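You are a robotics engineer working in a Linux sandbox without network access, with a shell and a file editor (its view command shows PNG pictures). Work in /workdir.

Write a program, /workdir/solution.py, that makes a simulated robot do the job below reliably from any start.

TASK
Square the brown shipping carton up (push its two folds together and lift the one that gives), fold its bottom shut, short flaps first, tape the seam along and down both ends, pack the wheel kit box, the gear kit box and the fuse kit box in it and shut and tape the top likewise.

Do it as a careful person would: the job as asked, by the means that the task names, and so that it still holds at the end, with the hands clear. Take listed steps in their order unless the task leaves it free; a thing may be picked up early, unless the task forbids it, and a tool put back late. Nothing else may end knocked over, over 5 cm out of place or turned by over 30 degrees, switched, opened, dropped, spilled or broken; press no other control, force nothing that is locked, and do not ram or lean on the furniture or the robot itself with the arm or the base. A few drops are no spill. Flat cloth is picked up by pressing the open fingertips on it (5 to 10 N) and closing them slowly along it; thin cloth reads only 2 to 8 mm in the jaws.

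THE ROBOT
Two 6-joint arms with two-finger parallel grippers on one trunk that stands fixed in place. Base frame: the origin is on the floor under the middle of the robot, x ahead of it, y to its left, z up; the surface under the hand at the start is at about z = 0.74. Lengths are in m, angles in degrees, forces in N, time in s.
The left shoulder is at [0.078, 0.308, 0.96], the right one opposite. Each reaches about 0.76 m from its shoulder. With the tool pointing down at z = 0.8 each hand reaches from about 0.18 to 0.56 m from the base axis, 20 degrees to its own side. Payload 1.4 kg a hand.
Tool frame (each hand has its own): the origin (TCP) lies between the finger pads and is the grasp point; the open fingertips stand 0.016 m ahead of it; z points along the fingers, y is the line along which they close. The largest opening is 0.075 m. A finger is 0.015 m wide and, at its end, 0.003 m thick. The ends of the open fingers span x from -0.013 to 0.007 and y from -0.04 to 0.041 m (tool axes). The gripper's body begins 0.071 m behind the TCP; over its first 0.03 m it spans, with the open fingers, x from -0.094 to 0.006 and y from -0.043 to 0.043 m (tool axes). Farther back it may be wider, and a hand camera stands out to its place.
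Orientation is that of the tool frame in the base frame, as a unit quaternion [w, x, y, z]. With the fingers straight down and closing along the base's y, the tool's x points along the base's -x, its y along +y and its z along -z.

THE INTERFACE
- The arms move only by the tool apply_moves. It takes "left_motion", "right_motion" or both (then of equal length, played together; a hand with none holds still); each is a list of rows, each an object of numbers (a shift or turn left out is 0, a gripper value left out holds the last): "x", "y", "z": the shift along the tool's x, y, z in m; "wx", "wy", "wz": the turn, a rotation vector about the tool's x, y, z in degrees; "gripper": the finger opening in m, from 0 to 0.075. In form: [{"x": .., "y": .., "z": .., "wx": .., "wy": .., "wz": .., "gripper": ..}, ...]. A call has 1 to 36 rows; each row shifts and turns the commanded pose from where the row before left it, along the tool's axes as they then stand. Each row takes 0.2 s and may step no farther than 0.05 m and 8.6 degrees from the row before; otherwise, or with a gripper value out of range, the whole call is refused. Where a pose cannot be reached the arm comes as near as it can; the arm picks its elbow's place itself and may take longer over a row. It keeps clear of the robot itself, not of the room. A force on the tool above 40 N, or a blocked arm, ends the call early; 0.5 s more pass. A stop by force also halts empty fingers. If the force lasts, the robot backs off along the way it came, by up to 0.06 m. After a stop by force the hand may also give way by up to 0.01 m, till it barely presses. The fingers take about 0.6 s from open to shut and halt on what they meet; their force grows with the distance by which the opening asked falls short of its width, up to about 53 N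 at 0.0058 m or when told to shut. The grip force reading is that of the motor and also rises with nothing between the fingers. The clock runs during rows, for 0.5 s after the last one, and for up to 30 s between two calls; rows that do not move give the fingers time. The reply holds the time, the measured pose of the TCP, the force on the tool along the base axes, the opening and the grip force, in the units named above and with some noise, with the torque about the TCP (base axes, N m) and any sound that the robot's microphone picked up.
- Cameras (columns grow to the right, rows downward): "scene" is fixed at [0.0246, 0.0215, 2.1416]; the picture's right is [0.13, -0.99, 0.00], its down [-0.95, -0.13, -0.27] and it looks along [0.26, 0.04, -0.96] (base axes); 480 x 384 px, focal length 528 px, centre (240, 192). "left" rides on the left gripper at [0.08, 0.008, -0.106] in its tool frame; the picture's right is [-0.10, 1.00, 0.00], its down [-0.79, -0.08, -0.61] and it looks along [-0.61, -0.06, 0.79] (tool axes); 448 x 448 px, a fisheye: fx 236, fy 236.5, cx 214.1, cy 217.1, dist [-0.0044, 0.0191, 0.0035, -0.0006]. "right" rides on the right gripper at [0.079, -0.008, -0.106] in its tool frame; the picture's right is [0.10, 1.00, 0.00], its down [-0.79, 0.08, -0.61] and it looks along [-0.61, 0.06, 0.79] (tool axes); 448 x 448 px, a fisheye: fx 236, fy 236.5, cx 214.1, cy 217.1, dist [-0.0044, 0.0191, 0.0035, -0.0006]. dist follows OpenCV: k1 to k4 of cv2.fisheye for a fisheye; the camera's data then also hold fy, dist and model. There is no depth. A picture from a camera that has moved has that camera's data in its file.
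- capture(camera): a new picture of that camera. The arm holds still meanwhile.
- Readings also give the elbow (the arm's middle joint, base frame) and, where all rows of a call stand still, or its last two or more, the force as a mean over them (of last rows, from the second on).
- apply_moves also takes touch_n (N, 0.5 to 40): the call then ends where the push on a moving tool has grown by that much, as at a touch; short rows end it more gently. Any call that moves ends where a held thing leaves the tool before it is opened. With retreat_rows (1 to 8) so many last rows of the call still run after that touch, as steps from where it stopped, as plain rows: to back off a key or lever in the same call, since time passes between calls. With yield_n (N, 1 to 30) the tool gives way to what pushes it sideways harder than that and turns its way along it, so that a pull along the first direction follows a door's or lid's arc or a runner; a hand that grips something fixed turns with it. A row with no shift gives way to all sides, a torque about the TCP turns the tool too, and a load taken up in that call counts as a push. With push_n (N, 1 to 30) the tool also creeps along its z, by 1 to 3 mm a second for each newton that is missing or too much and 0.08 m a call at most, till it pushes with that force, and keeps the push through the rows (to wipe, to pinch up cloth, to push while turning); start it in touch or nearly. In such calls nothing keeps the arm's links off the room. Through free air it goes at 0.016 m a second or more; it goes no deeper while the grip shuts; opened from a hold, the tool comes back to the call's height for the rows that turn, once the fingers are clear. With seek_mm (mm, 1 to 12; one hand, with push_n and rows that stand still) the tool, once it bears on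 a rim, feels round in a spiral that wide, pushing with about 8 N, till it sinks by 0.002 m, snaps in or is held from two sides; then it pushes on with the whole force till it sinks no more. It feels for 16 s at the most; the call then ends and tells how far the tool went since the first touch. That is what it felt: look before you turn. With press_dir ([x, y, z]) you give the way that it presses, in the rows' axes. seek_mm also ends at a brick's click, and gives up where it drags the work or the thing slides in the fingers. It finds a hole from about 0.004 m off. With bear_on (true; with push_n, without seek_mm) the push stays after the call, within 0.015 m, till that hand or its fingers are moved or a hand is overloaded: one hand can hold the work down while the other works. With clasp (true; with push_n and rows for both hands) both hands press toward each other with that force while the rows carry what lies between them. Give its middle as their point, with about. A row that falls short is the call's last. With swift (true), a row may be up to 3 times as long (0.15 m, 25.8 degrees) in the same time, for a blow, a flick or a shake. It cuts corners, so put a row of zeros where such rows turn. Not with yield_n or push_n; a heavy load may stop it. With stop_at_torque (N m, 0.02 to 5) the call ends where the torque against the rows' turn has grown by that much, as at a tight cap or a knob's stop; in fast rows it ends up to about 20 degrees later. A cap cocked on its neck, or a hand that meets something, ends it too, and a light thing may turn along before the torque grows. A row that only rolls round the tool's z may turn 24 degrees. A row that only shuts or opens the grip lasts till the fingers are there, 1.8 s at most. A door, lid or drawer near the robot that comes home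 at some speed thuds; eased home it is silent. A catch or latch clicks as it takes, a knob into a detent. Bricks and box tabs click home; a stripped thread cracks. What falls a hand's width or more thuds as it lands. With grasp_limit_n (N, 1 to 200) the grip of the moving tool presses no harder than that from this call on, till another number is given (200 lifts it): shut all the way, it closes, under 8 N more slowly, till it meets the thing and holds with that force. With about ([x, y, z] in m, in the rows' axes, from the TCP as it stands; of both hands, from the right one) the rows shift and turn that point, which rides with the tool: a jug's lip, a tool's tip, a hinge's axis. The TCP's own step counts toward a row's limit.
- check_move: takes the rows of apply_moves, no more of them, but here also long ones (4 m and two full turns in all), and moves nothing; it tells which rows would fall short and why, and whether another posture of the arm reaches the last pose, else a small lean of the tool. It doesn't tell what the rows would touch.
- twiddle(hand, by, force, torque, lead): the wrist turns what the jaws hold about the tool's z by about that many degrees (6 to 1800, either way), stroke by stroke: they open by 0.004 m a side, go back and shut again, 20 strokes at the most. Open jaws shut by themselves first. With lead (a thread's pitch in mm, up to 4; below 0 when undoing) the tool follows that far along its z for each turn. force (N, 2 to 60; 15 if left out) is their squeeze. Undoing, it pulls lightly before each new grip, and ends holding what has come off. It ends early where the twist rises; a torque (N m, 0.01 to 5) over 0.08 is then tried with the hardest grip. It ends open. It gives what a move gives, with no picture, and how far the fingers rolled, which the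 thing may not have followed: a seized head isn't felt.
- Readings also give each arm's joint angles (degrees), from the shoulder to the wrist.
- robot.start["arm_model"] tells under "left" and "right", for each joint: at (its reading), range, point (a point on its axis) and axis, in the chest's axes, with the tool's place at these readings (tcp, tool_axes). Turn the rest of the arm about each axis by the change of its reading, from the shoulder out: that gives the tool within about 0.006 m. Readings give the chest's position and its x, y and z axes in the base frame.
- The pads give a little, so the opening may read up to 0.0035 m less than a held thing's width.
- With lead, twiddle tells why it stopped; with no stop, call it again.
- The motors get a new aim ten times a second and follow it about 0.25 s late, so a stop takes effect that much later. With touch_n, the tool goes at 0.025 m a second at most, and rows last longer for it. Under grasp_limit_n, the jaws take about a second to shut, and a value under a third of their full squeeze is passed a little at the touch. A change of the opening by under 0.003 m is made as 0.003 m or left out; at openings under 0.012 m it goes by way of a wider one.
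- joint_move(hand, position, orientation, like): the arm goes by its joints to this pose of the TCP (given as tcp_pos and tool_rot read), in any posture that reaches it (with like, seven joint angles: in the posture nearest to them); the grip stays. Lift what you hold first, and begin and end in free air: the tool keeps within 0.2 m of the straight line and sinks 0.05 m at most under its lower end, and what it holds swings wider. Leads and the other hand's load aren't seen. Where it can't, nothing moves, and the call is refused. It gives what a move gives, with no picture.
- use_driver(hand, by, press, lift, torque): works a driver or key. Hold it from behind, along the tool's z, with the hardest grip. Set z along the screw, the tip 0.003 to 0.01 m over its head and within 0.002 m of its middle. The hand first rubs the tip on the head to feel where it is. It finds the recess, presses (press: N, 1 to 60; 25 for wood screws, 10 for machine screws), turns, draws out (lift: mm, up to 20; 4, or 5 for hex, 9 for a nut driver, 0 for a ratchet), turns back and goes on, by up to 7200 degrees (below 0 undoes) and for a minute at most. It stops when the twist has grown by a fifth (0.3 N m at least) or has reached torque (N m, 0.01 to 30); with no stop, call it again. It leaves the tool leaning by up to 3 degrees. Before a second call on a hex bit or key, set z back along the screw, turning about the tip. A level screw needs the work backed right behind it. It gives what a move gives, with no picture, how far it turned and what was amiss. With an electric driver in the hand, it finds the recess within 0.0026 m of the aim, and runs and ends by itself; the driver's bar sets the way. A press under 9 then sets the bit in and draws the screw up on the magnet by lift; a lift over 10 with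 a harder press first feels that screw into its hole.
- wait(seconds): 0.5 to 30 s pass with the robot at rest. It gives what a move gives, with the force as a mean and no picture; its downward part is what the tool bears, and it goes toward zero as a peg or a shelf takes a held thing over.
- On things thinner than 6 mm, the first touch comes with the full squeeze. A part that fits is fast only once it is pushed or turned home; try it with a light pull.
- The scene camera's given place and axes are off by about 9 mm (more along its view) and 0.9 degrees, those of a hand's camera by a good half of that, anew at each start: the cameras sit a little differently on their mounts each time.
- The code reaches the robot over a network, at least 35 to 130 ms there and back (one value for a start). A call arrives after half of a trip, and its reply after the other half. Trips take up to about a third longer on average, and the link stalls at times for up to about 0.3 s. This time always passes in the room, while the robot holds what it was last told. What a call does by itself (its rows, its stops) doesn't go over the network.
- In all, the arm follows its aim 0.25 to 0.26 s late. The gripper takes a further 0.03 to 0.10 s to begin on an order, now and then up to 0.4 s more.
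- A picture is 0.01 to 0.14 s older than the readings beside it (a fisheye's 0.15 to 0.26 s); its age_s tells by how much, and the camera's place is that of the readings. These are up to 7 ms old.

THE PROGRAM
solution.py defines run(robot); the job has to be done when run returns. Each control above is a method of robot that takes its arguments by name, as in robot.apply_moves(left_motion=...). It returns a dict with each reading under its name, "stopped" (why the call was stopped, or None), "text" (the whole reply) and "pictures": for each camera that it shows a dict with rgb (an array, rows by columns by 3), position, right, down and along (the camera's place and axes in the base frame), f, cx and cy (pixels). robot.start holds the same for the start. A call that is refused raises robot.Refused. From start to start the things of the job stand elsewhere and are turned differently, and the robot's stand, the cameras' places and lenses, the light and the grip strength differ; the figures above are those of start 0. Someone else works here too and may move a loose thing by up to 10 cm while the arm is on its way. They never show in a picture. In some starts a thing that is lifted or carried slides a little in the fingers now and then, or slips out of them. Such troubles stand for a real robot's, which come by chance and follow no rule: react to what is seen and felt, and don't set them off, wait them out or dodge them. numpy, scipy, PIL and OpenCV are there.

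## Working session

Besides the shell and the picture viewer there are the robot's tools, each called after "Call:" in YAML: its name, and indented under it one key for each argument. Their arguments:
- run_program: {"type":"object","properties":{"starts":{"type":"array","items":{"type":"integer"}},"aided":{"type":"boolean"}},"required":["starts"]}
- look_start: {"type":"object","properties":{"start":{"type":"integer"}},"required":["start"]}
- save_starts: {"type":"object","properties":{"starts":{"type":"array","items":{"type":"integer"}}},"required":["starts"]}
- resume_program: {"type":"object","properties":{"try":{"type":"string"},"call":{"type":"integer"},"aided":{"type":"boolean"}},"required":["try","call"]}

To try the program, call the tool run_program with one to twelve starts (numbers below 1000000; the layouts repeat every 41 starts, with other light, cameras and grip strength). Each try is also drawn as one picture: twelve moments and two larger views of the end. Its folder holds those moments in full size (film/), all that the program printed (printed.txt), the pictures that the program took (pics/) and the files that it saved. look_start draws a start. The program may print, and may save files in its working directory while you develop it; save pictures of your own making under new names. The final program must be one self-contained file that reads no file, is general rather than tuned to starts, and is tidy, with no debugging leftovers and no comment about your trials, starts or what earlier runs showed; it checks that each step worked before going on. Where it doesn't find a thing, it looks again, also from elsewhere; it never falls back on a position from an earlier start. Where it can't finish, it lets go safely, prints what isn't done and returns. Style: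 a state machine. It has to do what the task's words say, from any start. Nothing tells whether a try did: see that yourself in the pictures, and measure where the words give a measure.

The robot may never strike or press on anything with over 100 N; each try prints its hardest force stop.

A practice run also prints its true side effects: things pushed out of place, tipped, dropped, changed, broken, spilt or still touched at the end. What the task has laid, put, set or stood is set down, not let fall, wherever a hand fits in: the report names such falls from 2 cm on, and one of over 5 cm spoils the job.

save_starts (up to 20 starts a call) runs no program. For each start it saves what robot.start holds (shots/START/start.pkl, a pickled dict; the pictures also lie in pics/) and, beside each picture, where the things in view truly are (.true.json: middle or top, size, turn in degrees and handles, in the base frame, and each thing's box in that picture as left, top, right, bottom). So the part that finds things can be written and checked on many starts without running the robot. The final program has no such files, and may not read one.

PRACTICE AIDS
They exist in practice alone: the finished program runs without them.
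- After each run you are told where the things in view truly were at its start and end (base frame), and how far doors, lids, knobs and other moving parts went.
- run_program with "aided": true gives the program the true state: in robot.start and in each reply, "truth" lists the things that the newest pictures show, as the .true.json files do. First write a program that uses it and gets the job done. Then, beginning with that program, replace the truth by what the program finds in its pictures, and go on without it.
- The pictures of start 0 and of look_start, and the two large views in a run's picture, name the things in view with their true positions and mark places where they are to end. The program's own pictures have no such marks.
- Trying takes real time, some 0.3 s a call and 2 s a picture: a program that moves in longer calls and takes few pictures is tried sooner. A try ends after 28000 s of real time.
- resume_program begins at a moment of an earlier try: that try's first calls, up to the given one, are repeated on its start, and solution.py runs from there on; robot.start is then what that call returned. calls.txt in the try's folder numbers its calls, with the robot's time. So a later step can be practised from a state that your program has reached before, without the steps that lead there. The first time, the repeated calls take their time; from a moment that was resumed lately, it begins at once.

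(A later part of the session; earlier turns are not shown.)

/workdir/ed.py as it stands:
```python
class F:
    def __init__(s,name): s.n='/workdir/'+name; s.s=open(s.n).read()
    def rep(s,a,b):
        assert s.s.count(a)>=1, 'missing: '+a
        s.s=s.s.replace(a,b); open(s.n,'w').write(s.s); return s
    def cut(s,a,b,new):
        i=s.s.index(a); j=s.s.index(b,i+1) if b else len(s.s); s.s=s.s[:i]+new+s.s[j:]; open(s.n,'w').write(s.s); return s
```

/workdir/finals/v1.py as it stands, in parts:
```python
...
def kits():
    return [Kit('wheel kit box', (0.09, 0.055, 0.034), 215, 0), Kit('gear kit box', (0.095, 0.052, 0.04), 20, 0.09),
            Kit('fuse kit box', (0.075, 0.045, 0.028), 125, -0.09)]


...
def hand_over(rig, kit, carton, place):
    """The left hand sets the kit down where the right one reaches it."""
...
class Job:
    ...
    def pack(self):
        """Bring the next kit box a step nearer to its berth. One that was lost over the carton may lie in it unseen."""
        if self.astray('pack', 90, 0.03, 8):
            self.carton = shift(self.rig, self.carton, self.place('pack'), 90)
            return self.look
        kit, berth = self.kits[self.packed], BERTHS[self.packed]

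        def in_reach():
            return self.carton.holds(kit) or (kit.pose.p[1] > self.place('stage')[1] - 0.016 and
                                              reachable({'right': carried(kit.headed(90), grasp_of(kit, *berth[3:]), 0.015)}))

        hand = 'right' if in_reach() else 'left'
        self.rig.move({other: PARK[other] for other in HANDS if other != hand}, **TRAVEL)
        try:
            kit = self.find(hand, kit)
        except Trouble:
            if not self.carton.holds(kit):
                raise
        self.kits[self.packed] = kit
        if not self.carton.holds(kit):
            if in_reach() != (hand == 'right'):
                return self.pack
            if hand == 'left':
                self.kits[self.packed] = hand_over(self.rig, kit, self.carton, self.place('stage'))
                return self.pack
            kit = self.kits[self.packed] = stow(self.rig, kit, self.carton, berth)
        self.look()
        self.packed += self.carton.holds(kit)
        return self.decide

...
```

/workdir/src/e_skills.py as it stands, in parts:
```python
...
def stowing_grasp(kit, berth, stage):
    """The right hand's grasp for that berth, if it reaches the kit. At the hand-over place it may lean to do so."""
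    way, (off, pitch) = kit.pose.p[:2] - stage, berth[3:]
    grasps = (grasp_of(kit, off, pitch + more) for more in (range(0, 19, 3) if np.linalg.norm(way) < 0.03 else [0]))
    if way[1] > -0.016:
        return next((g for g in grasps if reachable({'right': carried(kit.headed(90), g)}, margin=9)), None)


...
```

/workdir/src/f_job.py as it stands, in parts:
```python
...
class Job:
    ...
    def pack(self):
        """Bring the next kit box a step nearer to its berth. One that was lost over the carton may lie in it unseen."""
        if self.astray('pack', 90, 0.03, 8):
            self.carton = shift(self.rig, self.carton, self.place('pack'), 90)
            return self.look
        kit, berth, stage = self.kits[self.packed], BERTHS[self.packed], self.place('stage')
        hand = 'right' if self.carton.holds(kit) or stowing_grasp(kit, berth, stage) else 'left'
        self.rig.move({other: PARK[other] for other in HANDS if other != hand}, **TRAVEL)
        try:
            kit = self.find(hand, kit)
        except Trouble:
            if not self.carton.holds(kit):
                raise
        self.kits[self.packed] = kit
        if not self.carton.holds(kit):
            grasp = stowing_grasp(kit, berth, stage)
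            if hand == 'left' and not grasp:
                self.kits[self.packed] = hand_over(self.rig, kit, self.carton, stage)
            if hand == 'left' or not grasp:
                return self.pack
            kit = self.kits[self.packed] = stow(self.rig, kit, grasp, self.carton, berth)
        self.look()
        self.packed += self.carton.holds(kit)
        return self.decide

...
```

```bash
cd /workdir; export OMP_NUM_THREADS=1; python3 - <<'E'
from ed import F
f=F('src/f_job.py')
f.rep('''            grasp = stowing_grasp(kit, berth, stage)
            if hand == 'left' and not grasp:
                self.kits[self.packed] = hand_over(self.rig, kit, self.carton, stage)
            if hand == 'left' or not grasp:
                return self.pack
''','''            if hand == 'left':
                self.kits[self.packed] = hand_over(self.rig, kit, self.carton, stage)
                return self.pack
            grasp = stowing_grasp(kit, berth, stage)
            if grasp is None:
                return self.pack
''')
E
sed -n '/def pack/,/def recover/p' src/f_job.py; time python3 dry2.py 10,27,8,19,0,4 'stow|hand_over|pack|loop|Trouble|find'; cat src/?_*.py > solution.py; cp solution.py finals/v2.py; python3 -m pyflakes solution.py; awk 'length>128' solution.py; diff finals/v1.py finals/v2.py | wc -l
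```

```text
    def pack(self):
        """Bring the next kit box a step nearer to its berth. One that was lost over the carton may lie in it unseen."""
        if self.astray('pack', 90, 0.03, 8):
            self.carton = shift(self.rig, self.carton, self.place('pack'), 90)
            return self.look
        kit, berth, stage = self.kits[self.packed], BERTHS[self.packed], self.place('stage')
        hand = 'right' if self.carton.holds(kit) or stowing_grasp(kit, berth, stage) else 'left'
        self.rig.move({other: PARK[other] for other in HANDS if other != hand}, **TRAVEL)
        try:
            kit = self.find(hand, kit)
        except Trouble:
            if not self.carton.holds(kit):
                raise
        self.kits[self.packed] = kit
        if not self.carton.holds(kit):
            if hand == 'left':
                self.kits[self.packed] = hand_over(self.rig, kit, self.carton, stage)
                return self.pack
            grasp = stowing_grasp(kit, berth, stage)
            if grasp is None:
                return self.pack
            kit = self.kits[self.packed] = stow(self.rig, kit, grasp, self.carton, berth)
        self.look()
        self.packed += self.carton.holds(kit)
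        return self.decide

    # ------------------------------------------------------------ when something goes wrong

    def recover(self):
secs 896.6000000000064 918.0000000000064
stow:459                 free r    n=5  s8:8/t3 s19:8/t3 s10:8/t3 s27:9/t3
stow:460                 free r    n=5  s10:7/t3 s8:7/t3 s19:8/t3 s27:9/t3
stow:461                 free r    n=6  s10:14/t3 s27:14/t3 s0:14/t3 s4:14/t3
stow:463                 free r    n=6  s8:-5/t3 s19:-5/t3 s10:-5/t3 s27:-5/t3
stow:464                 free r    n=6  s19:-7/t3 s4:-6/t3 s0:-6/t3 s8:-5/t3
stow:465                 free r    n=6  s10:-3/t3 s19:-3/t3 s27:-3/t3 s0:-3/t3
hand_over:443            free l    n=2  s0:17/t3 s4:17/t3
stow:459                 room r    n=2  s4:7kits/t3 s0:7kits/t3
45
real	0m37.123s
user	1m12.109s
sys	0m0.105s
python3.13: No module named pyflakes
```

```bash
cd /workdir; cat src/c_calib.py; cat runs/076_start149/printed.txt; for d in runs/076*; do echo $d: $(cat $d/printed.txt | tr '\n' '|'); done
```

```text
# ---------------------------------------------------------------- pictures

WAYS, VIEW_ROWS = 12, 290


class View:
    """A hand camera's picture, the joint angles that it was taken at, and the camera's pose."""

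    def __init__(self, picture, hand, q):
        self.rgb, self.hand, self.q, self.pose = picture['rgb'], hand, q, None
        self.focal, self.centre = np.array([picture['f'], picture['fy']]), np.array([picture['cx'], picture['cy']])
        self.lens = np.r_[picture['dist'][::-1], 1]

    def rays(self, pixels):
        """Directions in the camera's own axes."""
        v = (np.asarray(pixels, float) - self.centre) / self.focal
        radius, angles = np.linalg.norm(v, axis=-1, keepdims=True) + 1e-9, np.linspace(0, 1.5, 400)
        angle = np.interp(radius, angles * np.polyval(self.lens, angles ** 2), angles)
        return np.concatenate([v / radius * np.sin(angle), np.cos(angle)], -1)

    def project(self, points):
        """The rows and the columns at which the points appear."""
        x, y, z = np.moveaxis(self.pose.local(points).astype(np.float32), -1, 0)
        off = np.sqrt(x * x + y * y) + 1e-9
        angle = np.minimum(np.arctan2(off, z), 1.5)
        scale = angle * np.polyval(self.lens.astype(np.float32), angle * angle) / off
        return np.array([self.centre[1] + self.focal[1] * scale * y, self.centre[0] + self.focal[0] * scale * x])

    def clear(self):
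        """Mask of the pixels that show neither the gripper nor the lens's rim."""
        mask = np.zeros(self.rgb.shape[:2], np.uint8)
        cv2.circle(mask, tuple(map(int, self.centre)), 245, 1, -1)
        gripper = [(142, 178), (166, 178), (170, 290), (262, 290), (262, 178), (290, 178), (378, 290), (335, 448),
                   (85, 448), (50, 290)]
        return cv2.fillPoly(mask, [np.array(gripper)], 0)

    def features(self):
        grey = cv2.createCLAHE(2.0, (6, 6)).apply(cv2.cvtColor(self.rgb, cv2.COLOR_RGB2GRAY))
        spots, marks = cv2.SIFT_create(1500, contrastThreshold=0.02).detectAndCompute(grey, self.clear)
        return self.rays([spot.pt for spot in spots]), np.sqrt(marks / marks.sum(1, keepdims=True))

    def edges(self):
        """For each direction and pixel, how much more a step or line runs that way than by chance: sharp, blurred."""
        light = np.log(self.rgb[:VIEW_ROWS].astype(np.float32) + 12)
        image = light @ np.array([[1 / 3, 1, 0], [1 / 3, -1, 1], [1 / 3, 0, -1]], np.float32)
        y, x = np.mgrid[-8:9, -8:9]
        maps = []
        for way in np.arange(WAYS) * 180 / WAYS:
            along, across = x * cos(way) + y * sin(way), y * cos(way) - x * sin(way)
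            bell = np.exp(-along ** 2 / 24 - across ** 2 / 2)
            kernels = bell * across, bell * (across ** 2 - np.average(across ** 2, weights=bell))
            maps.append(np.sqrt(sum(cv2.filter2D(image, -1, 2 * k / np.abs(k).sum()) ** 2 for k in kernels).sum(2)))
        maps = np.array(maps) / (0.04 + 1.3 * cv2.GaussianBlur(np.max(maps, 0), (0, 0), 3))
        maps = (maps - 0.35) * self.clear[:VIEW_ROWS]
        return maps, np.array([cv2.GaussianBlur(layer, (0, 0), 2) for layer in maps])

    def shows(self, points):
        return ndimage.map_coordinates(self.clear[:VIEW_ROWS], self.project(points), order=0) > 0

    def crossing(self, points, directions):
        """For edges through the points: their pixels, the number of the way that they run, and their normals."""
        at = self.project(points)
        angle = np.arctan2(*(self.project(points + 1e-3 * directions) - at))
        return at, np.round(angle * WAYS / np.pi) % WAYS, np.array([np.cos(angle), -np.sin(angle)])

    def sample(self, way, at, rough=False):
        return ndimage.map_coordinates(self.edges[rough], np.broadcast_arrays(way, *at), order=0 if rough else 1)

    def support(self, points, directions, shifts=0.0, rough=False):
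        """How well the picture bears out edges that run through the (slightly shifted) points in the directions."""
        return self.sample(self.crossing(*np.broadcast_arrays(points, directions))[1], self.project(points + shifts), rough)

    def colours(self, points):
        at = self.project(points)
        return np.stack([ndimage.map_coordinates(self.rgb[..., k], at, float, 1) for k in range(3)], -1)


def camera_pose(hand, q, mount, errors):
    """The camera's pose, given the errors of the joints' zeros (6), of its mount's turn (3) and of its place (3)."""
    return forward(hand, q + errors[:6]) @ Pose(mount.p + errors[9:], mount.R @ turned(errors[6:9]))


def matches(views):
    """Spots of the room that two views share: the views' numbers and the ray in each."""
    found, out = [view.features() for view in views], []
    for i, j in itertools.combinations(range(len(views)), 2):
        likeness = found[i][1] @ found[j][1].T
        best = likeness.argmax(1)
        second, first = np.partition(likeness, -2, axis=1)[:, -2:].T
        good = (likeness.argmax(0)[best] == np.arange(len(best))) & (1 - first < 0.6 * (1 - second))
        out.append((np.full(good.sum(), i), np.full(good.sum(), j), found[i][0][good], found[j][0][best[good]]))
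    return [np.concatenate(column) for column in zip(*out)]


def calibrate(views, mounts):
    """The errors of both arms (see camera_pose) with which all views agree best, and the share of spots that agree."""
    i, j, a, b = matches(views)
    n, rows = len(views), np.arange(len(i))
    spread = np.r_[np.tile([1.0, 0.6, 0.6, 1.5, 1.5, 2.5] + [0.4] * 3 + [0.004] * 3, 2),
                   np.tile([0.2] * 3 + [0.0007] * 3, n)]
    x = np.zeros(len(spread))
    for scale in np.geomspace(0.08, 0.002, 12).tolist() + [0.002] * 4:
        R, p, chain = np.zeros((n, 3, 3)), np.zeros((n, 3)), np.c_[np.zeros((6 * n, 24)), np.eye(6 * n)]
        for k, view in enumerate(views):
            first = 12 * HANDS.index(view.hand)
            errors, slack = x[first:first + 12], x[24 + 6 * k:30 + 6 * k]
            pose = camera_pose(view.hand, view.q, mounts[view.hand], errors)
            R[k], p[k] = turned(slack[:3]) @ pose.R, pose.p + slack[3:]
            for m, step in enumerate(1e-3 * np.eye(12)):
                other = camera_pose(view.hand, view.q, mounts[view.hand], errors + step)
                chain[6 * k:6 * k + 6, first + m] = 1e3 * np.r_[rotvec(other.R @ pose.R.T), other.p - pose.p]
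        u, v, base = np.einsum('nij,nj->ni', R[i], a), np.einsum('nij,nj->ni', R[j], b), p[j] - p[i]
        normal = np.cross(u, v)
        size = np.sqrt((np.cross(base, u) ** 2 + np.cross(base, v) ** 2).sum(1))
        miss = (base * normal).sum(1) / size
        shift = normal / size[:, None] - base * (miss / (base ** 2).sum(1))[:, None]
        slope = np.zeros((len(i), n, 6))
        slope[rows, i] = np.c_[np.radians(np.cross(u, np.cross(v, base))) / size[:, None], -shift]
        slope[rows, j] = np.c_[np.radians(np.cross(v, np.cross(base, u))) / size[:, None], shift]
        weight = 1 / (scale * (1 + (miss / scale) ** 2))
        slope = slope.reshape(len(i), -1) * weight[:, None]
        x -= np.linalg.solve(chain.T @ (slope.T @ slope) @ chain + np.diag(spread ** -2),
                             chain.T @ (slope.T @ (miss * weight)) + x / spread ** 2)
    return {hand: x[12 * k:12 * k + 12] for k, hand in enumerate(HANDS)}, np.mean(np.abs(miss) < 0.004)
tape: stopped in row 4 (left hand): the arm was blocked (hand on something outside); the commanded pose is now the measured one
runs/076_start123: pack: stopped in row 5 (right hand): the held thing left the tool; the commanded pose is now the measured one|
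runs/076_start126: pack: the wheel kit box is no longer where it was|
runs/076_start138: pack: the gear kit box is no longer where it was|
runs/076_start141:
runs/076_start145: pack: stopped in row 7 (left hand): the held thing left the tool; the commanded pose is now the measured one|pack: stopped in row 8 (left hand): the held thing left the tool; the commanded pose is now the measured one|
runs/076_start147: tape: stopped in row 8 (right hand): the held thing left the tool; the commanded pose is now the measured one|pack: something is in the way of the gear kit box|
runs/076_start149: tape: stopped in row 4 (left hand): the arm was blocked (hand on something outside); the commanded pose is now the measured one|
runs/076_start150: Not done: packing the wheel kit box, packing the gear kit box, packing the fuse kit box, shutting and taping its top|
runs/076_start152: pack: the fingers missed the gear kit box|
runs/076_start153:
runs/076_start154:
runs/076_start157: tape: stopped in row 8 (right hand): the held thing left the tool; the commanded pose is now the measured one|pack: stopped in row 8 (left hand): the held thing left the tool; the commanded pose is now the measured one|tape: stopped in row 8 (right hand): the held thing left the tool; the commanded pose is now the measured one|
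```

```bash
cd /workdir; ls runs/076_start149/film; awk '{printf "%s:%s%s ", $1,$2,substr($4,1,1)}' runs/076_start149/calls.txt | cut -c1-5000; echo; grep -n joint_move runs/076_start149/calls.txt
```

```text
00_0s.png
01_63s.png
02_92s.png
03_138s.png
04_176s.png
05_252s.png
06_318s.png
07_451s.png
08_571s.png
09_797s.png
10_933s.png
11_1055s.png
1:4.6a 2:4.7c 3:4.7c 4:9.6a 5:9.6c 6:9.7c 7:15.1a 8:15.1c 9:15.2c 10:20.0a 11:20.1c 12:20.1c 13:25.1a 14:25.2c 15:25.3c 16:29.7a 17:29.7c 18:29.8c 19:33.4a 20:33.5c 21:33.5c 22:37.5a 23:37.5c 24:37.6c 25:63.0a 26:63.0c 27:63.1c 28:66.4a 29:71.0a 30:73.0a 31:75.8a 32:75.9c 33:75.9c 34:79.8a 35:83.0a 36:85.0a 37:88.0a 38:88.0c 39:88.1c 40:92.2a 41:97.8a 42:101.6a 43:104.8a 44:107.8a 45:110.6a 46:112.0a 47:115.3a 48:115.4c 49:115.5c 50:120.5a 51:125.9a 52:128.7a 53:131.3a 54:137.8w 55:141.0a 56:142.2a 57:145.6a 58:145.6c 59:145.7c 60:151.4a 61:153.2a 62:154.9a 63:160.5a 64:162.9a 65:165.3a 66:168.5a 67:168.6c 68:168.6c 69:175.7a 70:177.5a 71:178.8a 72:180.0a 73:181.0a 74:182.0a 75:182.9a 76:183.9a 77:184.9a 78:185.9a 79:186.9w 80:189.4a 81:192.2a 82:192.3c 83:192.3c 84:198.9a 85:200.8a 86:202.2a 87:203.4a 88:204.6a 89:205.6a 90:206.6a 91:207.8a 92:208.9a 93:209.7a 94:210.8w 95:213.2a 96:216.4a 97:216.4c 98:216.5c 99:224.0a 100:228.6a 101:237.2w 102:240.5a 103:243.5a 104:243.6c 105:243.7c 106:251.9a 107:253.7a 108:260.1a 109:261.9a 110:266.1a 111:266.1c 112:266.2c 113:272.9a 114:274.9a 115:276.2a 116:277.4a 117:278.5a 118:279.6a 119:280.8a 120:282.0a 121:283.0a 122:283.7a 123:288.3w 124:290.9a 125:293.9a 126:293.9c 127:294.0c 128:300.4a 129:302.3a 130:303.6a 131:304.8a 132:306.0a 133:307.0a 134:307.9a 135:309.1a 136:310.3a 137:314.9w 138:317.5a 139:320.1a 140:320.2c 141:320.2c 142:326.0a 143:328.8a 144:330.7a 145:332.0a 146:332.8j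 147:333.6j 148:336.2a 149:336.2c 150:336.3c 151:341.7a 152:344.5a 153:345.9a 154:349.6a 155:349.7c 156:354.1a 157:355.7a 158:355.7c 159:358.3a 160:359.5a 161:362.5a 162:368.7a 163:368.7c 164:372.4a 165:377.8a 166:380.6a 167:386.8a 168:389.0a 169:390.7a 170:393.7a 171:401.3a 172:407.7a 173:409.2a 174:410.4a 175:411.6a 176:412.8a 177:415.0a 178:417.3a 179:421.3a 180:427.1a 181:433.3a 182:435.2a 183:436.6a 184:438.2a 185:439.2a 186:440.3a 187:441.3a 188:446.3a 189:451.3a 190:451.3c 191:451.4c 192:458.5a 193:458.6c 194:461.0a 195:461.1c 196:467.1a 197:467.2c 198:471.4a 199:471.5c 200:471.6c 201:480.3a 202:482.1a 203:488.9a 204:490.6a 205:494.0a 206:494.1c 207:494.1c 208:501.9a 209:503.5a 210:505.3a 211:510.7a 212:514.1a 213:516.5a 214:519.7a 215:519.7c 216:519.9c 217:525.2a 218:526.8a 219:528.6a 220:534.0a 221:536.8a 222:539.1a 223:542.3a 224:542.4c 225:542.4c 226:550.2a 227:551.9a 228:559.2a 229:561.0a 230:564.6a 231:564.7c 232:564.7c 233:570.9a 234:574.1a 235:574.1c 236:577.2a 237:579.4a 238:579.4c 239:582.1a 240:584.3a 241:587.6a 242:588.4a 243:590.0a 244:591.0a 245:592.1a 246:593.7a 247:596.9a 248:600.6a 249:600.7c 250:603.1a 251:605.3a 252:605.3c 253:608.0a 254:610.5a 255:615.5a 256:617.5a 257:619.3a 258:620.6a 259:622.7a 260:623.5a 261:624.7a 262:626.5a 263:631.6a 264:631.7c 265:631.8c 266:637.3a 267:640.5a 268:640.6c 269:643.6a 270:645.8a 271:645.9c 272:648.6a 273:651.0a 274:655.1a 275:655.9a 276:657.5a 277:658.4a 278:659.6a 279:661.2a 280:664.8a 281:668.7a 282:668.8c 283:671.6a 284:673.8a 285:673.9c 286:676.5a 287:678.9a 288:683.5a 289:685.5a 290:687.2a 291:688.6a 292:690.2a 293:691.1a 294:692.3a 295:694.1a 296:699.3a 297:699.3c 298:699.4c 299:708.2a 300:712.9a 301:713.0c 302:714.8a 303:717.0a 304:717.0c 305:719.6a 306:722.4a 307:727.8a 308:729.8a 309:731.5a 310:733.1a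 311:734.7a 312:735.6a 313:736.8a 314:738.6a 315:744.0a 316:744.1c 317:744.1c 318:751.8a 319:753.5a 320:760.8a 321:762.5a 322:765.9a 323:766.0c 324:766.0c 325:772.9a 326:774.7a 327:776.0a 328:777.2a 329:778.4a 330:779.4a 331:780.5a 332:781.6a 333:782.6a 334:783.4a 335:784.5w 336:786.8a 337:789.8a 338:789.9c 339:790.0c 340:797.3a 341:799.1a 342:800.5a 343:801.7a 344:802.9a 345:803.9a 346:804.9a 347:806.2a 348:807.2a 349:808.3w 350:810.6a 351:814.0a 352:814.1c 353:814.2c 354:821.0a 355:825.6a 356:834.2w 357:837.8a 358:840.7a 359:840.8c 360:840.9c 361:848.8a 362:850.6a 363:857.2a 364:859.0a 365:863.2a 366:863.2c 367:863.3c 368:870.5a 369:872.3a 370:873.8a 371:874.8a 372:875.8a 373:876.7a 374:877.9a 375:879.1a 376:880.2a 377:881.4a 378:886.0w 379:888.5a 380:891.7a 381:891.8c 382:891.9c 383:899.1a 384:900.9a 385:902.3a 386:903.5a 387:904.6a 388:905.6a 389:906.6a 390:907.7a 391:908.9a 392:913.5w 393:916.1a 394:919.0a 395:919.1c 396:919.2c 397:924.9a 398:927.7a 399:929.0a 400:932.6a 401:932.7c 402:937.3a 403:938.8a 404:938.9c 405:941.5a 406:942.6a 407:945.6a 408:951.8a 409:951.9c 410:955.8a 411:961.2a 412:964.0a 413:970.1a 414:972.3a 415:974.1a 416:977.0a 417:984.8a 418:991.2a 419:992.6a 420:993.8a 421:995.0a 422:996.2a 423:998.2a 424:1000.5a 425:1004.9a 426:1010.7a 427:1016.9a 428:1018.9a 429:1020.2a 430:1021.8a 431:1022.8a 432:1023.9a 433:1024.9a 434:1029.9a 435:1034.9a 436:1034.9c 437:1035.0c 438:1041.7a 439:1041.7c 440:1044.5a 441:1044.6c 442:1050.9a 443:1051.0c 444:1055.0a 445:1055.1c 446:1055.2c 

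146:146 332.8 s joint_move
147:147 333.6 s joint_move
```

View /workdir/runs/076_start149/film.png

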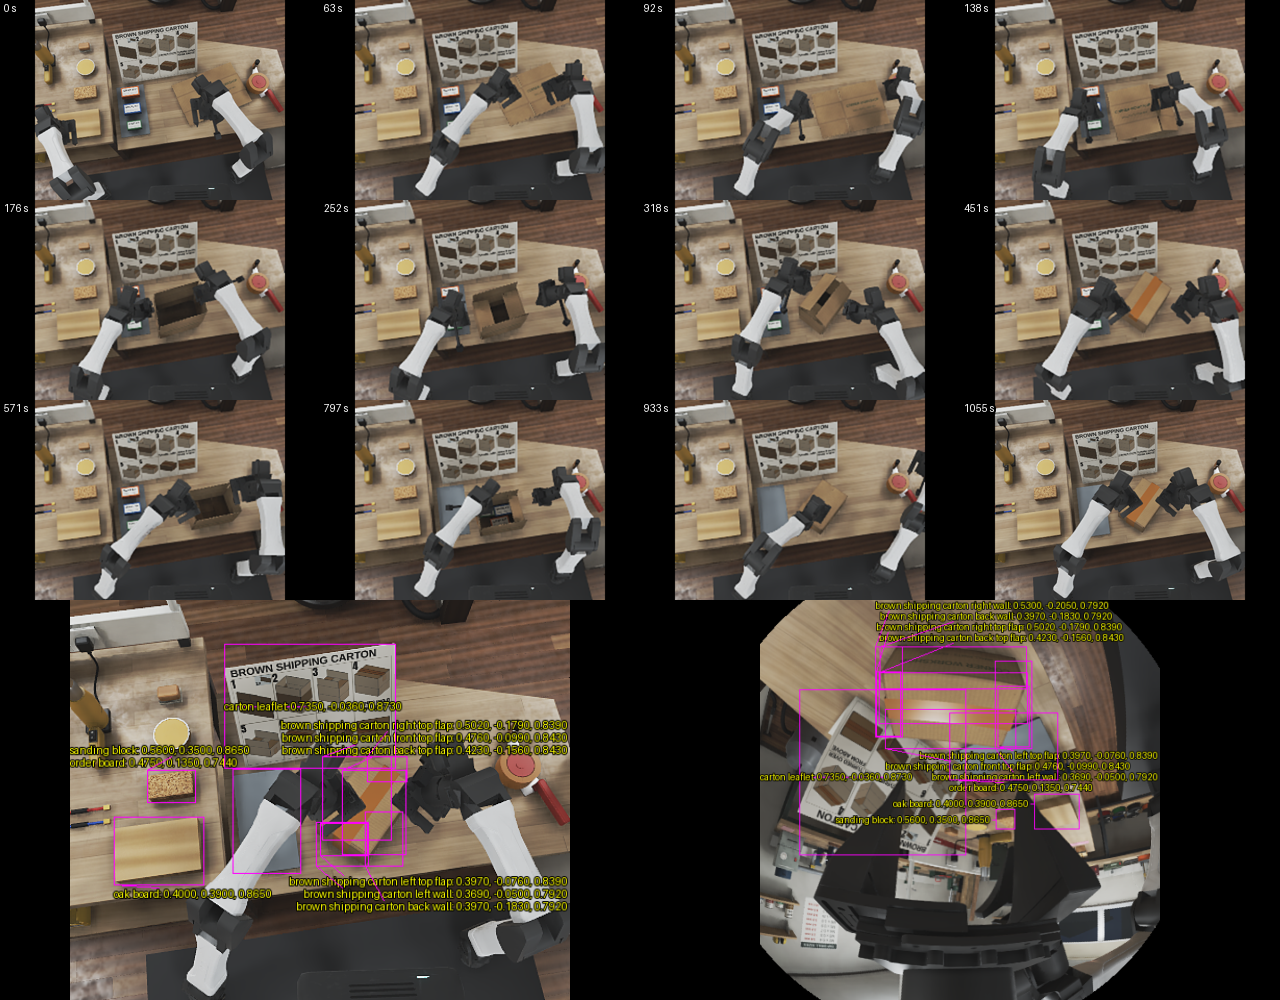

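Call:
run_program:
  starts: [158,159,161,162,163,172,174,176,179,185,191,197]

```text
start 158: the program ran to its end; ended at 1251 s after 550 calls; force stops 0; side effects: none; picture: runs/077_start158/film.png
truly, at the start (base frame, m): brown shipping carton middle [0.377, -0.129, 0.742], turned -81.0 degrees; wheel kit box middle [0.425, 0.235, 0.765], turned -90.0 degrees; brown shipping carton inside top [0.333, -0.136, 0.818], turned -81.0 degrees; gear kit box middle [0.517, 0.235, 0.768], turned -90.0 degrees; fuse kit box middle [0.337, 0.235, 0.762], turned -90.0 degrees; brown shipping carton left wall middle [0.372, -0.094, 0.748], turned to 2.0 degrees (shut 90.0, open 0.0); brown shipping carton front bottom flap middle [0.29, -0.143, 0.742], turned to 0.0 degrees (shut 90.0, open 0.0); brown shipping carton left bottom flap middle [0.288, -0.107, 0.748], turned to 0.0 degrees (shut 90.0, open 0.0); brown shipping carton back wall middle [0.401, -0.277, 0.751], turned to 178.0 degrees (shut 90.0, open 0.0); brown shipping carton back bottom flap middle [0.313, -0.291, 0.751], turned to 0.0 degrees (shut 90.0, open 0.0); brown shipping carton front top flap middle [0.465, -0.115, 0.742], turned to 0.0 degrees (shut 90.0, open 0.0); brown shipping carton left top flap middle [0.456, -0.081, 0.748], turned to 0.0 degrees (shut 90.0, open 0.0); brown shipping carton back top flap middle [0.489, -0.263, 0.751], turned to 0.0 degrees (shut 90.0, open 0.0); order board middle [0.425, 0.235, 0.744], turned -90.0 degrees; red tape gun middle [0.409, -0.465, 0.769], turned 12.0 degrees; oak board middle [0.35, 0.49, 0.865], turned -90.0 degrees
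truly, at the end (base frame, m): brown shipping carton middle [0.502, -0.11, 0.792], turned -47.0 degrees; brown shipping carton left top flap middle [0.396, -0.109, 0.839], turned to 90.0 degrees (shut 90.0, open 0.0); brown shipping carton back top flap middle [0.419, -0.19, 0.843], turned to 90.3 degrees (shut 90.0, open 0.0); brown shipping carton front top flap middle [0.474, -0.136, 0.843], turned to 90.3 degrees (shut 90.0, open 0.0); brown shipping carton left wall middle [0.37, -0.081, 0.792], turned to 89.3 degrees (shut 90.0, open 0.0); brown shipping carton right top flap middle [0.497, -0.217, 0.839], turned to 90.0 degrees (shut 90.0, open 0.0); brown shipping carton back wall middle [0.391, -0.216, 0.792], turned to 90.7 degrees (shut 90.0, open 0.0); red tape gun middle [0.404, -0.475, 0.769], turned 10.0 degrees; carton leaflet middle [0.701, 0.041, 0.873], turned -92.0 degrees; order board middle [0.425, 0.235, 0.744], turned -90.0 degrees
truly, parts that move: brown shipping carton left wall turns from 90 (shut) to 0 (open) degrees: 2 at the start, 2 to 135 on the way, 89.3 at the end; brown shipping carton front bottom flap turns from 90 (shut) to 0 (open) degrees: 0 at the start, -2.1 to 90.5 on the way, 90 at the end; brown shipping carton left bottom flap turns from 90 (shut) to 0 (open) degrees: 0 at the start, 0 to 162.6 on the way, 89.7 at the end; brown shipping carton back wall turns from 90 (shut) to 0 (open) degrees: 178 at the start, 45 to 178 on the way, 90.7 at the end; brown shipping carton back bottom flap turns from 90 (shut) to 0 (open) degrees: 0 at the start, -2.4 to 90.5 on the way, 90 at the end; brown shipping carton front top flap turns from 90 (shut) to 0 (open) degrees: 0 at the start, -1.3 to 90.3 on the way, 90.3 at the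 end; brown shipping carton left top flap turns from 90 (shut) to 0 (open) degrees: 0 at the start, 0 to 146.3 on the way, 90 at the end; brown shipping carton back top flap turns from 90 (shut) to 0 (open) degrees: 0 at the start, -2.6 to 90.3 on the way, 90.3 at the end

start 159: the program ran to its end; ended at 1195 s after 522 calls; force stops 0; side effects: none; picture: runs/077_start159/film.png
truly, at the start (base frame, m): brown shipping carton middle [0.454, -0.232, 0.742], turned -84.0 degrees; wheel kit box middle [0.475, 0.135, 0.765], turned -90.0 degrees; brown shipping carton inside top [0.409, -0.237, 0.818], turned -84.0 degrees; gear kit box middle [0.567, 0.135, 0.768], turned -90.0 degrees; fuse kit box middle [0.387, 0.135, 0.762], turned -90.0 degrees; oak board middle [0.4, 0.39, 0.865], turned -90.0 degrees; battery lead middle [0.494, 0.573, 0.854], turned -90.0 degrees; battery lead middle [0.53, 0.573, 0.854], turned -90.0 degrees; sanding block middle [0.56, 0.35, 0.865], turned -90.0 degrees; brown shipping carton left bottom flap middle [0.366, -0.207, 0.748], turned to 0.0 degrees (shut 90.0, open 0.0); brown shipping carton front bottom flap middle [0.365, -0.242, 0.742], turned to 0.0 degrees (shut 90.0, open 0.0); brown shipping carton left wall middle [0.45, -0.198, 0.748], turned to 2.0 degrees (shut 90.0, open 0.0); heat gun switch middle [0.71, 0.53, 0.9], turned to -7.0 degrees (shut -7.0, open 7.0); brown shipping carton back bottom flap middle [0.381, -0.391, 0.751], turned to 0.0 degrees (shut 90.0, open 0.0); wax tin middle [0.7, 0.34, 0.862], turned -90.0 degrees; brown shipping carton left top flap middle [0.535, -0.189, 0.748], turned to 0.0 degrees (shut 90.0, open 0.0)
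truly, at the end (base frame, m): brown shipping carton middle [0.512, -0.103, 0.792], turned -49.0 degrees; brown shipping carton left top flap middle [0.407, -0.1, 0.839], turned to 90.0 degrees (shut 90.0, open 0.0); brown shipping carton back top flap middle [0.427, -0.181, 0.843], turned to 90.3 degrees (shut 90.0, open 0.0); brown shipping carton front top flap middle [0.484, -0.129, 0.843], turned to 90.3 degrees (shut 90.0, open 0.0); brown shipping carton left wall middle [0.381, -0.071, 0.792], turned to 89.3 degrees (shut 90.0, open 0.0); brown shipping carton right top flap middle [0.504, -0.21, 0.839], turned to 90.0 degrees (shut 90.0, open 0.0); brown shipping carton back wall middle [0.398, -0.207, 0.792], turned to 90.7 degrees (shut 90.0, open 0.0); brown shipping carton right wall middle [0.529, -0.239, 0.792], turned to 89.3 degrees (shut 90.0, open 0.0); order board middle [0.475, 0.135, 0.744], turned -90.0 degrees; carton leaflet middle [0.733, 0.006, 0.873], turned -92.0 degrees
truly, parts that move: brown shipping carton left bottom flap turns from 90 (shut) to 0 (open) degrees: 0 at the start, 0 to 162.8 on the way, 89.7 at the end; brown shipping carton front bottom flap turns from 90 (shut) to 0 (open) degrees: 0 at the start, -0.9 to 90.6 on the way, 90 at the end; brown shipping carton left wall turns from 90 (shut) to 0 (open) degrees: 2 at the start, 2 to 135 on the way, 89.3 at the end; heat gun switch turns from -7 (shut) to 7 (open) degrees: -7 at the start, -7 to -7 on the way, -7 at the end; brown shipping carton back bottom flap turns from 90 (shut) to 0 (open) degrees: 0 at the start, -4.3 to 90.6 on the way, 90 at the end; brown shipping carton left top flap turns from 90 (shut) to 0 (open) degrees: 0 at the start, 0 to 146.2 on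 the way, 90 at the end; brown shipping carton back wall turns from 90 (shut) to 0 (open) degrees: 178 at the start, 45 to 178 on the way, 90.7 at the end; brown shipping carton back top flap turns from 90 (shut) to 0 (open) degrees: 0 at the start, -1.6 to 90.3 on the way, 90.3 at the end
pack: the gear kit box is no longer where it was

start 161: the program ran to its end; ended at 1176 s after 504 calls; force stops 0; side effects: none; picture: runs/077_start161/film.png
truly, at the start (base frame, m): brown shipping carton middle [0.493, -0.099, 0.742], turned -86.0 degrees; wheel kit box middle [0.475, 0.235, 0.765], turned -90.0 degrees; brown shipping carton inside top [0.448, -0.103, 0.818], turned -86.0 degrees; gear kit box middle [0.567, 0.235, 0.768], turned -90.0 degrees; fuse kit box middle [0.387, 0.235, 0.762], turned -90.0 degrees; brown shipping carton left bottom flap middle [0.405, -0.071, 0.748], turned to 0.0 degrees (shut 90.0, open 0.0); brown shipping carton front bottom flap middle [0.404, -0.106, 0.742], turned to 0.0 degrees (shut 90.0, open 0.0); order board middle [0.475, 0.235, 0.744], turned -90.0 degrees; brown shipping carton left wall middle [0.49, -0.064, 0.748], turned to 2.0 degrees (shut 90.0, open 0.0); brown shipping carton back bottom flap middle [0.416, -0.255, 0.751], turned to 0.0 degrees (shut 90.0, open 0.0); brown shipping carton back wall middle [0.504, -0.249, 0.751], turned to 178.0 degrees (shut 90.0, open 0.0); brown shipping carton left top flap middle [0.575, -0.058, 0.748], turned to 0.0 degrees (shut 90.0, open 0.0); brown shipping carton front top flap middle [0.581, -0.092, 0.742], turned to 0.0 degrees (shut 90.0, open 0.0); oak board middle [0.4, 0.49, 0.865], turned -90.0 degrees; sanding block middle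 [0.56, 0.45, 0.865], turned -90.0 degrees; brown shipping carton back top flap middle [0.593, -0.242, 0.751], turned to 0.0 degrees (shut 90.0, open 0.0)
truly, at the end (base frame, m): brown shipping carton middle [0.503, -0.088, 0.792], turned -48.0 degrees; brown shipping carton left top flap middle [0.398, -0.086, 0.839], turned to 90.0 degrees (shut 90.0, open 0.0); brown shipping carton back top flap middle [0.419, -0.168, 0.843], turned to 90.3 degrees (shut 90.0, open 0.0); brown shipping carton front top flap middle [0.475, -0.114, 0.843], turned to 90.3 degrees (shut 90.0, open 0.0); brown shipping carton right top flap middle [0.497, -0.196, 0.839], turned to 90.0 degrees (shut 90.0, open 0.0); brown shipping carton left wall middle [0.372, -0.059, 0.792], turned to 89.2 degrees (shut 90.0, open 0.0); brown shipping carton back wall middle [0.391, -0.194, 0.792], turned to 90.8 degrees (shut 90.0, open 0.0); brown shipping carton right wall middle [0.523, -0.224, 0.792], turned to 89.2 degrees (shut 90.0, open 0.0); order board middle [0.475, 0.235, 0.744], turned -90.0 degrees; red tape gun middle [0.496, -0.474, 0.769], turned 17.0 degrees; carton leaflet middle [0.738, 0.085, 0.873], turned -92.0 degrees
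truly, parts that move: brown shipping carton left bottom flap turns from 90 (shut) to 0 (open) degrees: 0 at the start, 0 to 163.1 on the way, 89.7 at the end; brown shipping carton front bottom flap turns from 90 (shut) to 0 (open) degrees: 0 at the start, -1.5 to 90.5 on the way, 90 at the end; brown shipping carton left wall turns from 90 (shut) to 0 (open) degrees: 2 at the start, 2 to 135 on the way, 89.2 at the end; brown shipping carton back bottom flap turns from 90 (shut) to 0 (open) degrees: 0 at the start, -0.8 to 90.5 on the way, 90 at the end; brown shipping carton back wall turns from 90 (shut) to 0 (open) degrees: 178 at the start, 45 to 178 on the way, 90.8 at the end; brown shipping carton left top flap turns from 90 (shut) to 0 (open) degrees: 0 at the start, 0 to 146.3 on the way, 90 at the end; brown shipping carton front top flap turns from 90 (shut) to 0 (open) degrees: 0 at the start, -1.6 to 90.3 on the way, 90.3 at the end; brown shipping carton back top flap turns from 90 (shut) to 0 (open) degrees: 0 at the start, -1.6 to 90.3 on the way, 90.3 at the end

start 162: the program ran to its end; ended at 1157 s after 500 calls; force stops 0; side effects: none; picture: runs/077_start162/film.png
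truly, at the start (base frame, m): brown shipping carton middle [0.375, -0.06, 0.742], turned -90.0 degrees; wheel kit box middle [0.375, 0.285, 0.765], turned -90.0 degrees; brown shipping carton inside top [0.33, -0.06, 0.818], turned -90.0 degrees; gear kit box middle [0.467, 0.285, 0.768], turned -90.0 degrees; fuse kit box middle [0.287, 0.285, 0.762], turned -90.0 degrees; brown shipping carton left bottom flap middle [0.29, -0.025, 0.748], turned to 0.0 degrees (shut 90.0, open 0.0); brown shipping carton front bottom flap middle [0.286, -0.06, 0.742], turned to 0.0 degrees (shut 90.0, open 0.0); order board middle [0.375, 0.285, 0.744], turned -90.0 degrees; brown shipping carton left wall middle [0.375, -0.025, 0.748], turned to 2.0 degrees (shut 90.0, open 0.0); brown shipping carton back bottom flap middle [0.286, -0.21, 0.751], turned to 0.0 degrees (shut 90.0, open 0.0); brown shipping carton left top flap middle [0.46, -0.025, 0.748], turned to 0.0 degrees (shut 90.0, open 0.0); brown shipping carton back wall middle [0.375, -0.21, 0.751], turned to 178.0 degrees (shut 90.0, open 0.0); brown shipping carton front top flap middle [0.464, -0.06, 0.742], turned to 0.0 degrees (shut 90.0, open 0.0); brown shipping carton back top flap middle [0.464, -0.21, 0.751], turned to 0.0 degrees (shut 90.0, open 0.0); sanding block middle [0.46, 0.5, 0.865], turned -90.0 degrees; carton leaflet middle [0.66, 0.13, 0.873], turned -90.0 degrees
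truly, at the end (base frame, m): brown shipping carton middle [0.497, -0.087, 0.792], turned -45.0 degrees; brown shipping carton left top flap middle [0.391, -0.089, 0.839], turned to 90.0 degrees (shut 90.0, open 0.0); brown shipping carton back top flap middle [0.416, -0.169, 0.843], turned to 90.3 degrees (shut 90.0, open 0.0); brown shipping carton front top flap middle [0.47, -0.114, 0.843], turned to 90.3 degrees (shut 90.0, open 0.0); brown shipping carton left wall middle [0.364, -0.062, 0.792], turned to 89.4 degrees (shut 90.0, open 0.0); brown shipping carton right top flap middle [0.494, -0.194, 0.839], turned to 90.0 degrees (shut 90.0, open 0.0); brown shipping carton back wall middle [0.389, -0.196, 0.792], turned to 90.6 degrees (shut 90.0, open 0.0); brown shipping carton right wall middle [0.521, -0.221, 0.792], turned to 89.4 degrees (shut 90.0, open 0.0); red tape gun middle [0.372, -0.429, 0.769], turned 8.0 degrees; carton leaflet middle [0.66, 0.13, 0.873], turned -90.0 degrees; order board middle [0.375, 0.285, 0.744], turned -90.0 degrees
truly, parts that move: brown shipping carton left bottom flap turns from 90 (shut) to 0 (open) degrees: 0 at the start, 0 to 162.9 on the way, 89.7 at the end; brown shipping carton front bottom flap turns from 90 (shut) to 0 (open) degrees: 0 at the start, 0 to 90.5 on the way, 90 at the end; brown shipping carton left wall turns from 90 (shut) to 0 (open) degrees: 2 at the start, 2 to 135 on the way, 89.4 at the end; brown shipping carton back bottom flap turns from 90 (shut) to 0 (open) degrees: 0 at the start, 0 to 90.8 on the way, 90 at the end; brown shipping carton left top flap turns from 90 (shut) to 0 (open) degrees: 0 at the start, 0 to 146.2 on the way, 90 at the end; brown shipping carton back wall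 turns from 90 (shut) to 0 (open) degrees: 178 at the start, 45 to 178 on the way, 90.6 at the end; brown shipping carton front top flap turns from 90 (shut) to 0 (open) degrees: 0 at the start, -0.2 to 90.3 on the way, 90.3 at the end; brown shipping carton back top flap turns from 90 (shut) to 0 (open) degrees: 0 at the start, -1.7 to 90.3 on the way, 90.3 at the end

start 163: the program ran to its end; ended at 1138 s after 506 calls; force stops 0; side effects: none; picture: runs/077_start163/film.png
truly, at the start (base frame, m): brown shipping carton middle [0.375, -0.06, 0.742], turned -90.0 degrees; wheel kit box middle [0.375, 0.285, 0.765], turned -90.0 degrees; brown shipping carton inside top [0.33, -0.06, 0.818], turned -90.0 degrees; gear kit box middle [0.467, 0.285, 0.768], turned -90.0 degrees; fuse kit box middle [0.287, 0.285, 0.762], turned -90.0 degrees; order board middle [0.375, 0.285, 0.744], turned -90.0 degrees; brown shipping carton left bottom flap middle [0.29, -0.025, 0.748], turned to 0.0 degrees (shut 90.0, open 0.0); brown shipping carton front bottom flap middle [0.286, -0.06, 0.742], turned to 0.0 degrees (shut 90.0, open 0.0); brown shipping carton left wall middle [0.375, -0.025, 0.748], turned to 2.0 degrees (shut 90.0, open 0.0); brown shipping carton back bottom flap middle [0.286, -0.21, 0.751], turned to 0.0 degrees (shut 90.0, open 0.0); sanding block middle [0.46, 0.5, 0.865], turned -90.0 degrees; brown shipping carton back wall middle [0.375, -0.21, 0.751], turned to 178.0 degrees (shut 90.0, open 0.0); brown shipping carton left top flap middle [0.46, -0.025, 0.748], turned to 0.0 degrees (shut 90.0, open 0.0); brown shipping carton front top flap middle [0.464, -0.06, 0.742], turned to 0.0 degrees (shut 90.0, open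 0.0); oak board middle [0.3, 0.54, 0.865], turned -90.0 degrees; brown shipping carton back top flap middle [0.464, -0.21, 0.751], turned to 0.0 degrees (shut 90.0, open 0.0)
truly, at the end (base frame, m): brown shipping carton middle [0.508, -0.095, 0.792], turned -52.0 degrees; brown shipping carton left top flap middle [0.403, -0.085, 0.839], turned to 90.1 degrees (shut 90.0, open 0.0); brown shipping carton back top flap middle [0.418, -0.168, 0.843], turned to 90.3 degrees (shut 90.0, open 0.0); brown shipping carton front top flap middle [0.478, -0.118, 0.843], turned to 90.3 degrees (shut 90.0, open 0.0); brown shipping carton left wall middle [0.379, -0.055, 0.792], turned to 89.2 degrees (shut 90.0, open 0.0); brown shipping carton right top flap middle [0.493, -0.201, 0.839], turned to 90.0 degrees (shut 90.0, open 0.0); brown shipping carton back wall middle [0.388, -0.191, 0.792], turned to 90.8 degrees (shut 90.0, open 0.0); brown shipping carton right wall middle [0.517, -0.231, 0.792], turned to 89.2 degrees (shut 90.0, open 0.0); red tape gun middle [0.387, -0.426, 0.769], turned 5.0 degrees; carton leaflet middle [0.66, 0.13, 0.873], turned -90.0 degrees; order board middle [0.375, 0.285, 0.744], turned -90.0 degrees
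truly, parts that move: brown shipping carton left bottom flap turns from 90 (shut) to 0 (open) degrees: 0 at the start, 0 to 162.5 on the way, 89.7 at the end; brown shipping carton front bottom flap turns from 90 (shut) to 0 (open) degrees: 0 at the start, -0.4 to 90.5 on the way, 90 at the end; brown shipping carton left wall turns from 90 (shut) to 0 (open) degrees: 2 at the start, 2 to 135 on the way, 89.2 at the end; brown shipping carton back bottom flap turns from 90 (shut) to 0 (open) degrees: 0 at the start, 0 to 90.5 on the way, 90 at the end; brown shipping carton back wall turns from 90 (shut) to 0 (open) degrees: 178 at the start, 45 to 178 on the way, 90.8 at the end; brown shipping carton left top flap turns from 90 (shut) to 0 (open) degrees: 0 at the start, 0 to 146.4 on the way, 90.1 at the end; brown shipping carton front top flap turns from 90 (shut) to 0 (open) degrees: 0 at the start, -1 to 90.3 on the way, 90.3 at the end; brown shipping carton back top flap turns from 90 (shut) to 0 (open) degrees: 0 at the start, -2.4 to 90.3 on the way, 90.3 at the end

start 172: the program ran to its end; ended at 1270 s after 518 calls; force stops 0; side effects: none; picture: runs/077_start172/film.png
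truly, at the start (base frame, m): brown shipping carton middle [0.517, -0.105, 0.742], turned -82.0 degrees; wheel kit box middle [0.525, 0.235, 0.765], turned -90.0 degrees; brown shipping carton inside top [0.473, -0.111, 0.818], turned -82.0 degrees; gear kit box middle [0.617, 0.235, 0.768], turned -90.0 degrees; fuse kit box middle [0.437, 0.235, 0.762], turned -90.0 degrees; brown shipping carton left bottom flap middle [0.428, -0.081, 0.748], turned to 0.0 degrees (shut 90.0, open 0.0); brown shipping carton front bottom flap middle [0.429, -0.117, 0.742], turned to 0.0 degrees (shut 90.0, open 0.0); order board middle [0.525, 0.235, 0.744], turned -90.0 degrees; brown shipping carton left wall middle [0.513, -0.07, 0.748], turned to 2.0 degrees (shut 90.0, open 0.0); brown shipping carton back bottom flap middle [0.449, -0.265, 0.751], turned to 0.0 degrees (shut 90.0, open 0.0); oak board middle [0.45, 0.49, 0.865], turned -90.0 degrees; brown shipping carton back wall middle [0.537, -0.253, 0.751], turned to 178.0 degrees (shut 90.0, open 0.0); sanding block middle [0.61, 0.45, 0.865], turned -90.0 degrees; brown shipping carton left top flap middle [0.597, -0.059, 0.748], turned to 0.0 degrees (shut 90.0, open 0.0); brown shipping carton front top flap middle [0.605, -0.093, 0.742], turned to 0.0 degrees (shut 90.0, open 0.0); brown shipping carton back top flap middle [0.625, -0.241, 0.751], turned to 0.0 degrees (shut 90.0, open 0.0)
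truly, at the end (base frame, m): brown shipping carton middle [0.516, -0.104, 0.792], turned -48.0 degrees; brown shipping carton left top flap middle [0.411, -0.1, 0.839], turned to 90.0 degrees (shut 90.0, open 0.0); brown shipping carton back top flap middle [0.431, -0.182, 0.843], turned to 90.3 degrees (shut 90.0, open 0.0); brown shipping carton front top flap middle [0.488, -0.129, 0.843], turned to 90.3 degrees (shut 90.0, open 0.0); brown shipping carton left wall middle [0.385, -0.072, 0.792], turned to 89.3 degrees (shut 90.0, open 0.0); brown shipping carton right top flap middle [0.508, -0.211, 0.839], turned to 90.0 degrees (shut 90.0, open 0.0); brown shipping carton back wall middle [0.402, -0.207, 0.792], turned to 90.7 degrees (shut 90.0, open 0.0); brown shipping carton right wall middle [0.533, -0.239, 0.792], turned to 89.3 degrees (shut 90.0, open 0.0); order board middle [0.525, 0.235, 0.744], turned -90.0 degrees
truly, parts that move: brown shipping carton left bottom flap turns from 90 (shut) to 0 (open) degrees: 0 at the start, 0 to 163.1 on the way, 89.7 at the end; brown shipping carton front bottom flap turns from 90 (shut) to 0 (open) degrees: 0 at the start, 0 to 90.6 on the way, 90 at the end; brown shipping carton left wall turns from 90 (shut) to 0 (open) degrees: 2 at the start, 2 to 135 on the way, 89.3 at the end; brown shipping carton back bottom flap turns from 90 (shut) to 0 (open) degrees: 0 at the start, 0 to 90.6 on the way, 90 at the end; brown shipping carton back wall turns from 90 (shut) to 0 (open) degrees: 178 at the start, 45 to 178 on the way, 90.7 at the end; brown shipping carton left top flap turns from 90 (shut) to 0 (open) degrees: 0 at the start, 0 to 146.3 on the way, 90 at the end; brown shipping carton front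 top flap turns from 90 (shut) to 0 (open) degrees: 0 at the start, -1.2 to 90.3 on the way, 90.3 at the end; brown shipping carton back top flap turns from 90 (shut) to 0 (open) degrees: 0 at the start, -2.7 to 90.3 on the way, 90.3 at the end
pack: the gear kit box is no longer where it was

start 174: the program ran to its end; ended at 1405 s after 593 calls; force stops 0; side effects: none; picture: runs/077_start174/film.png
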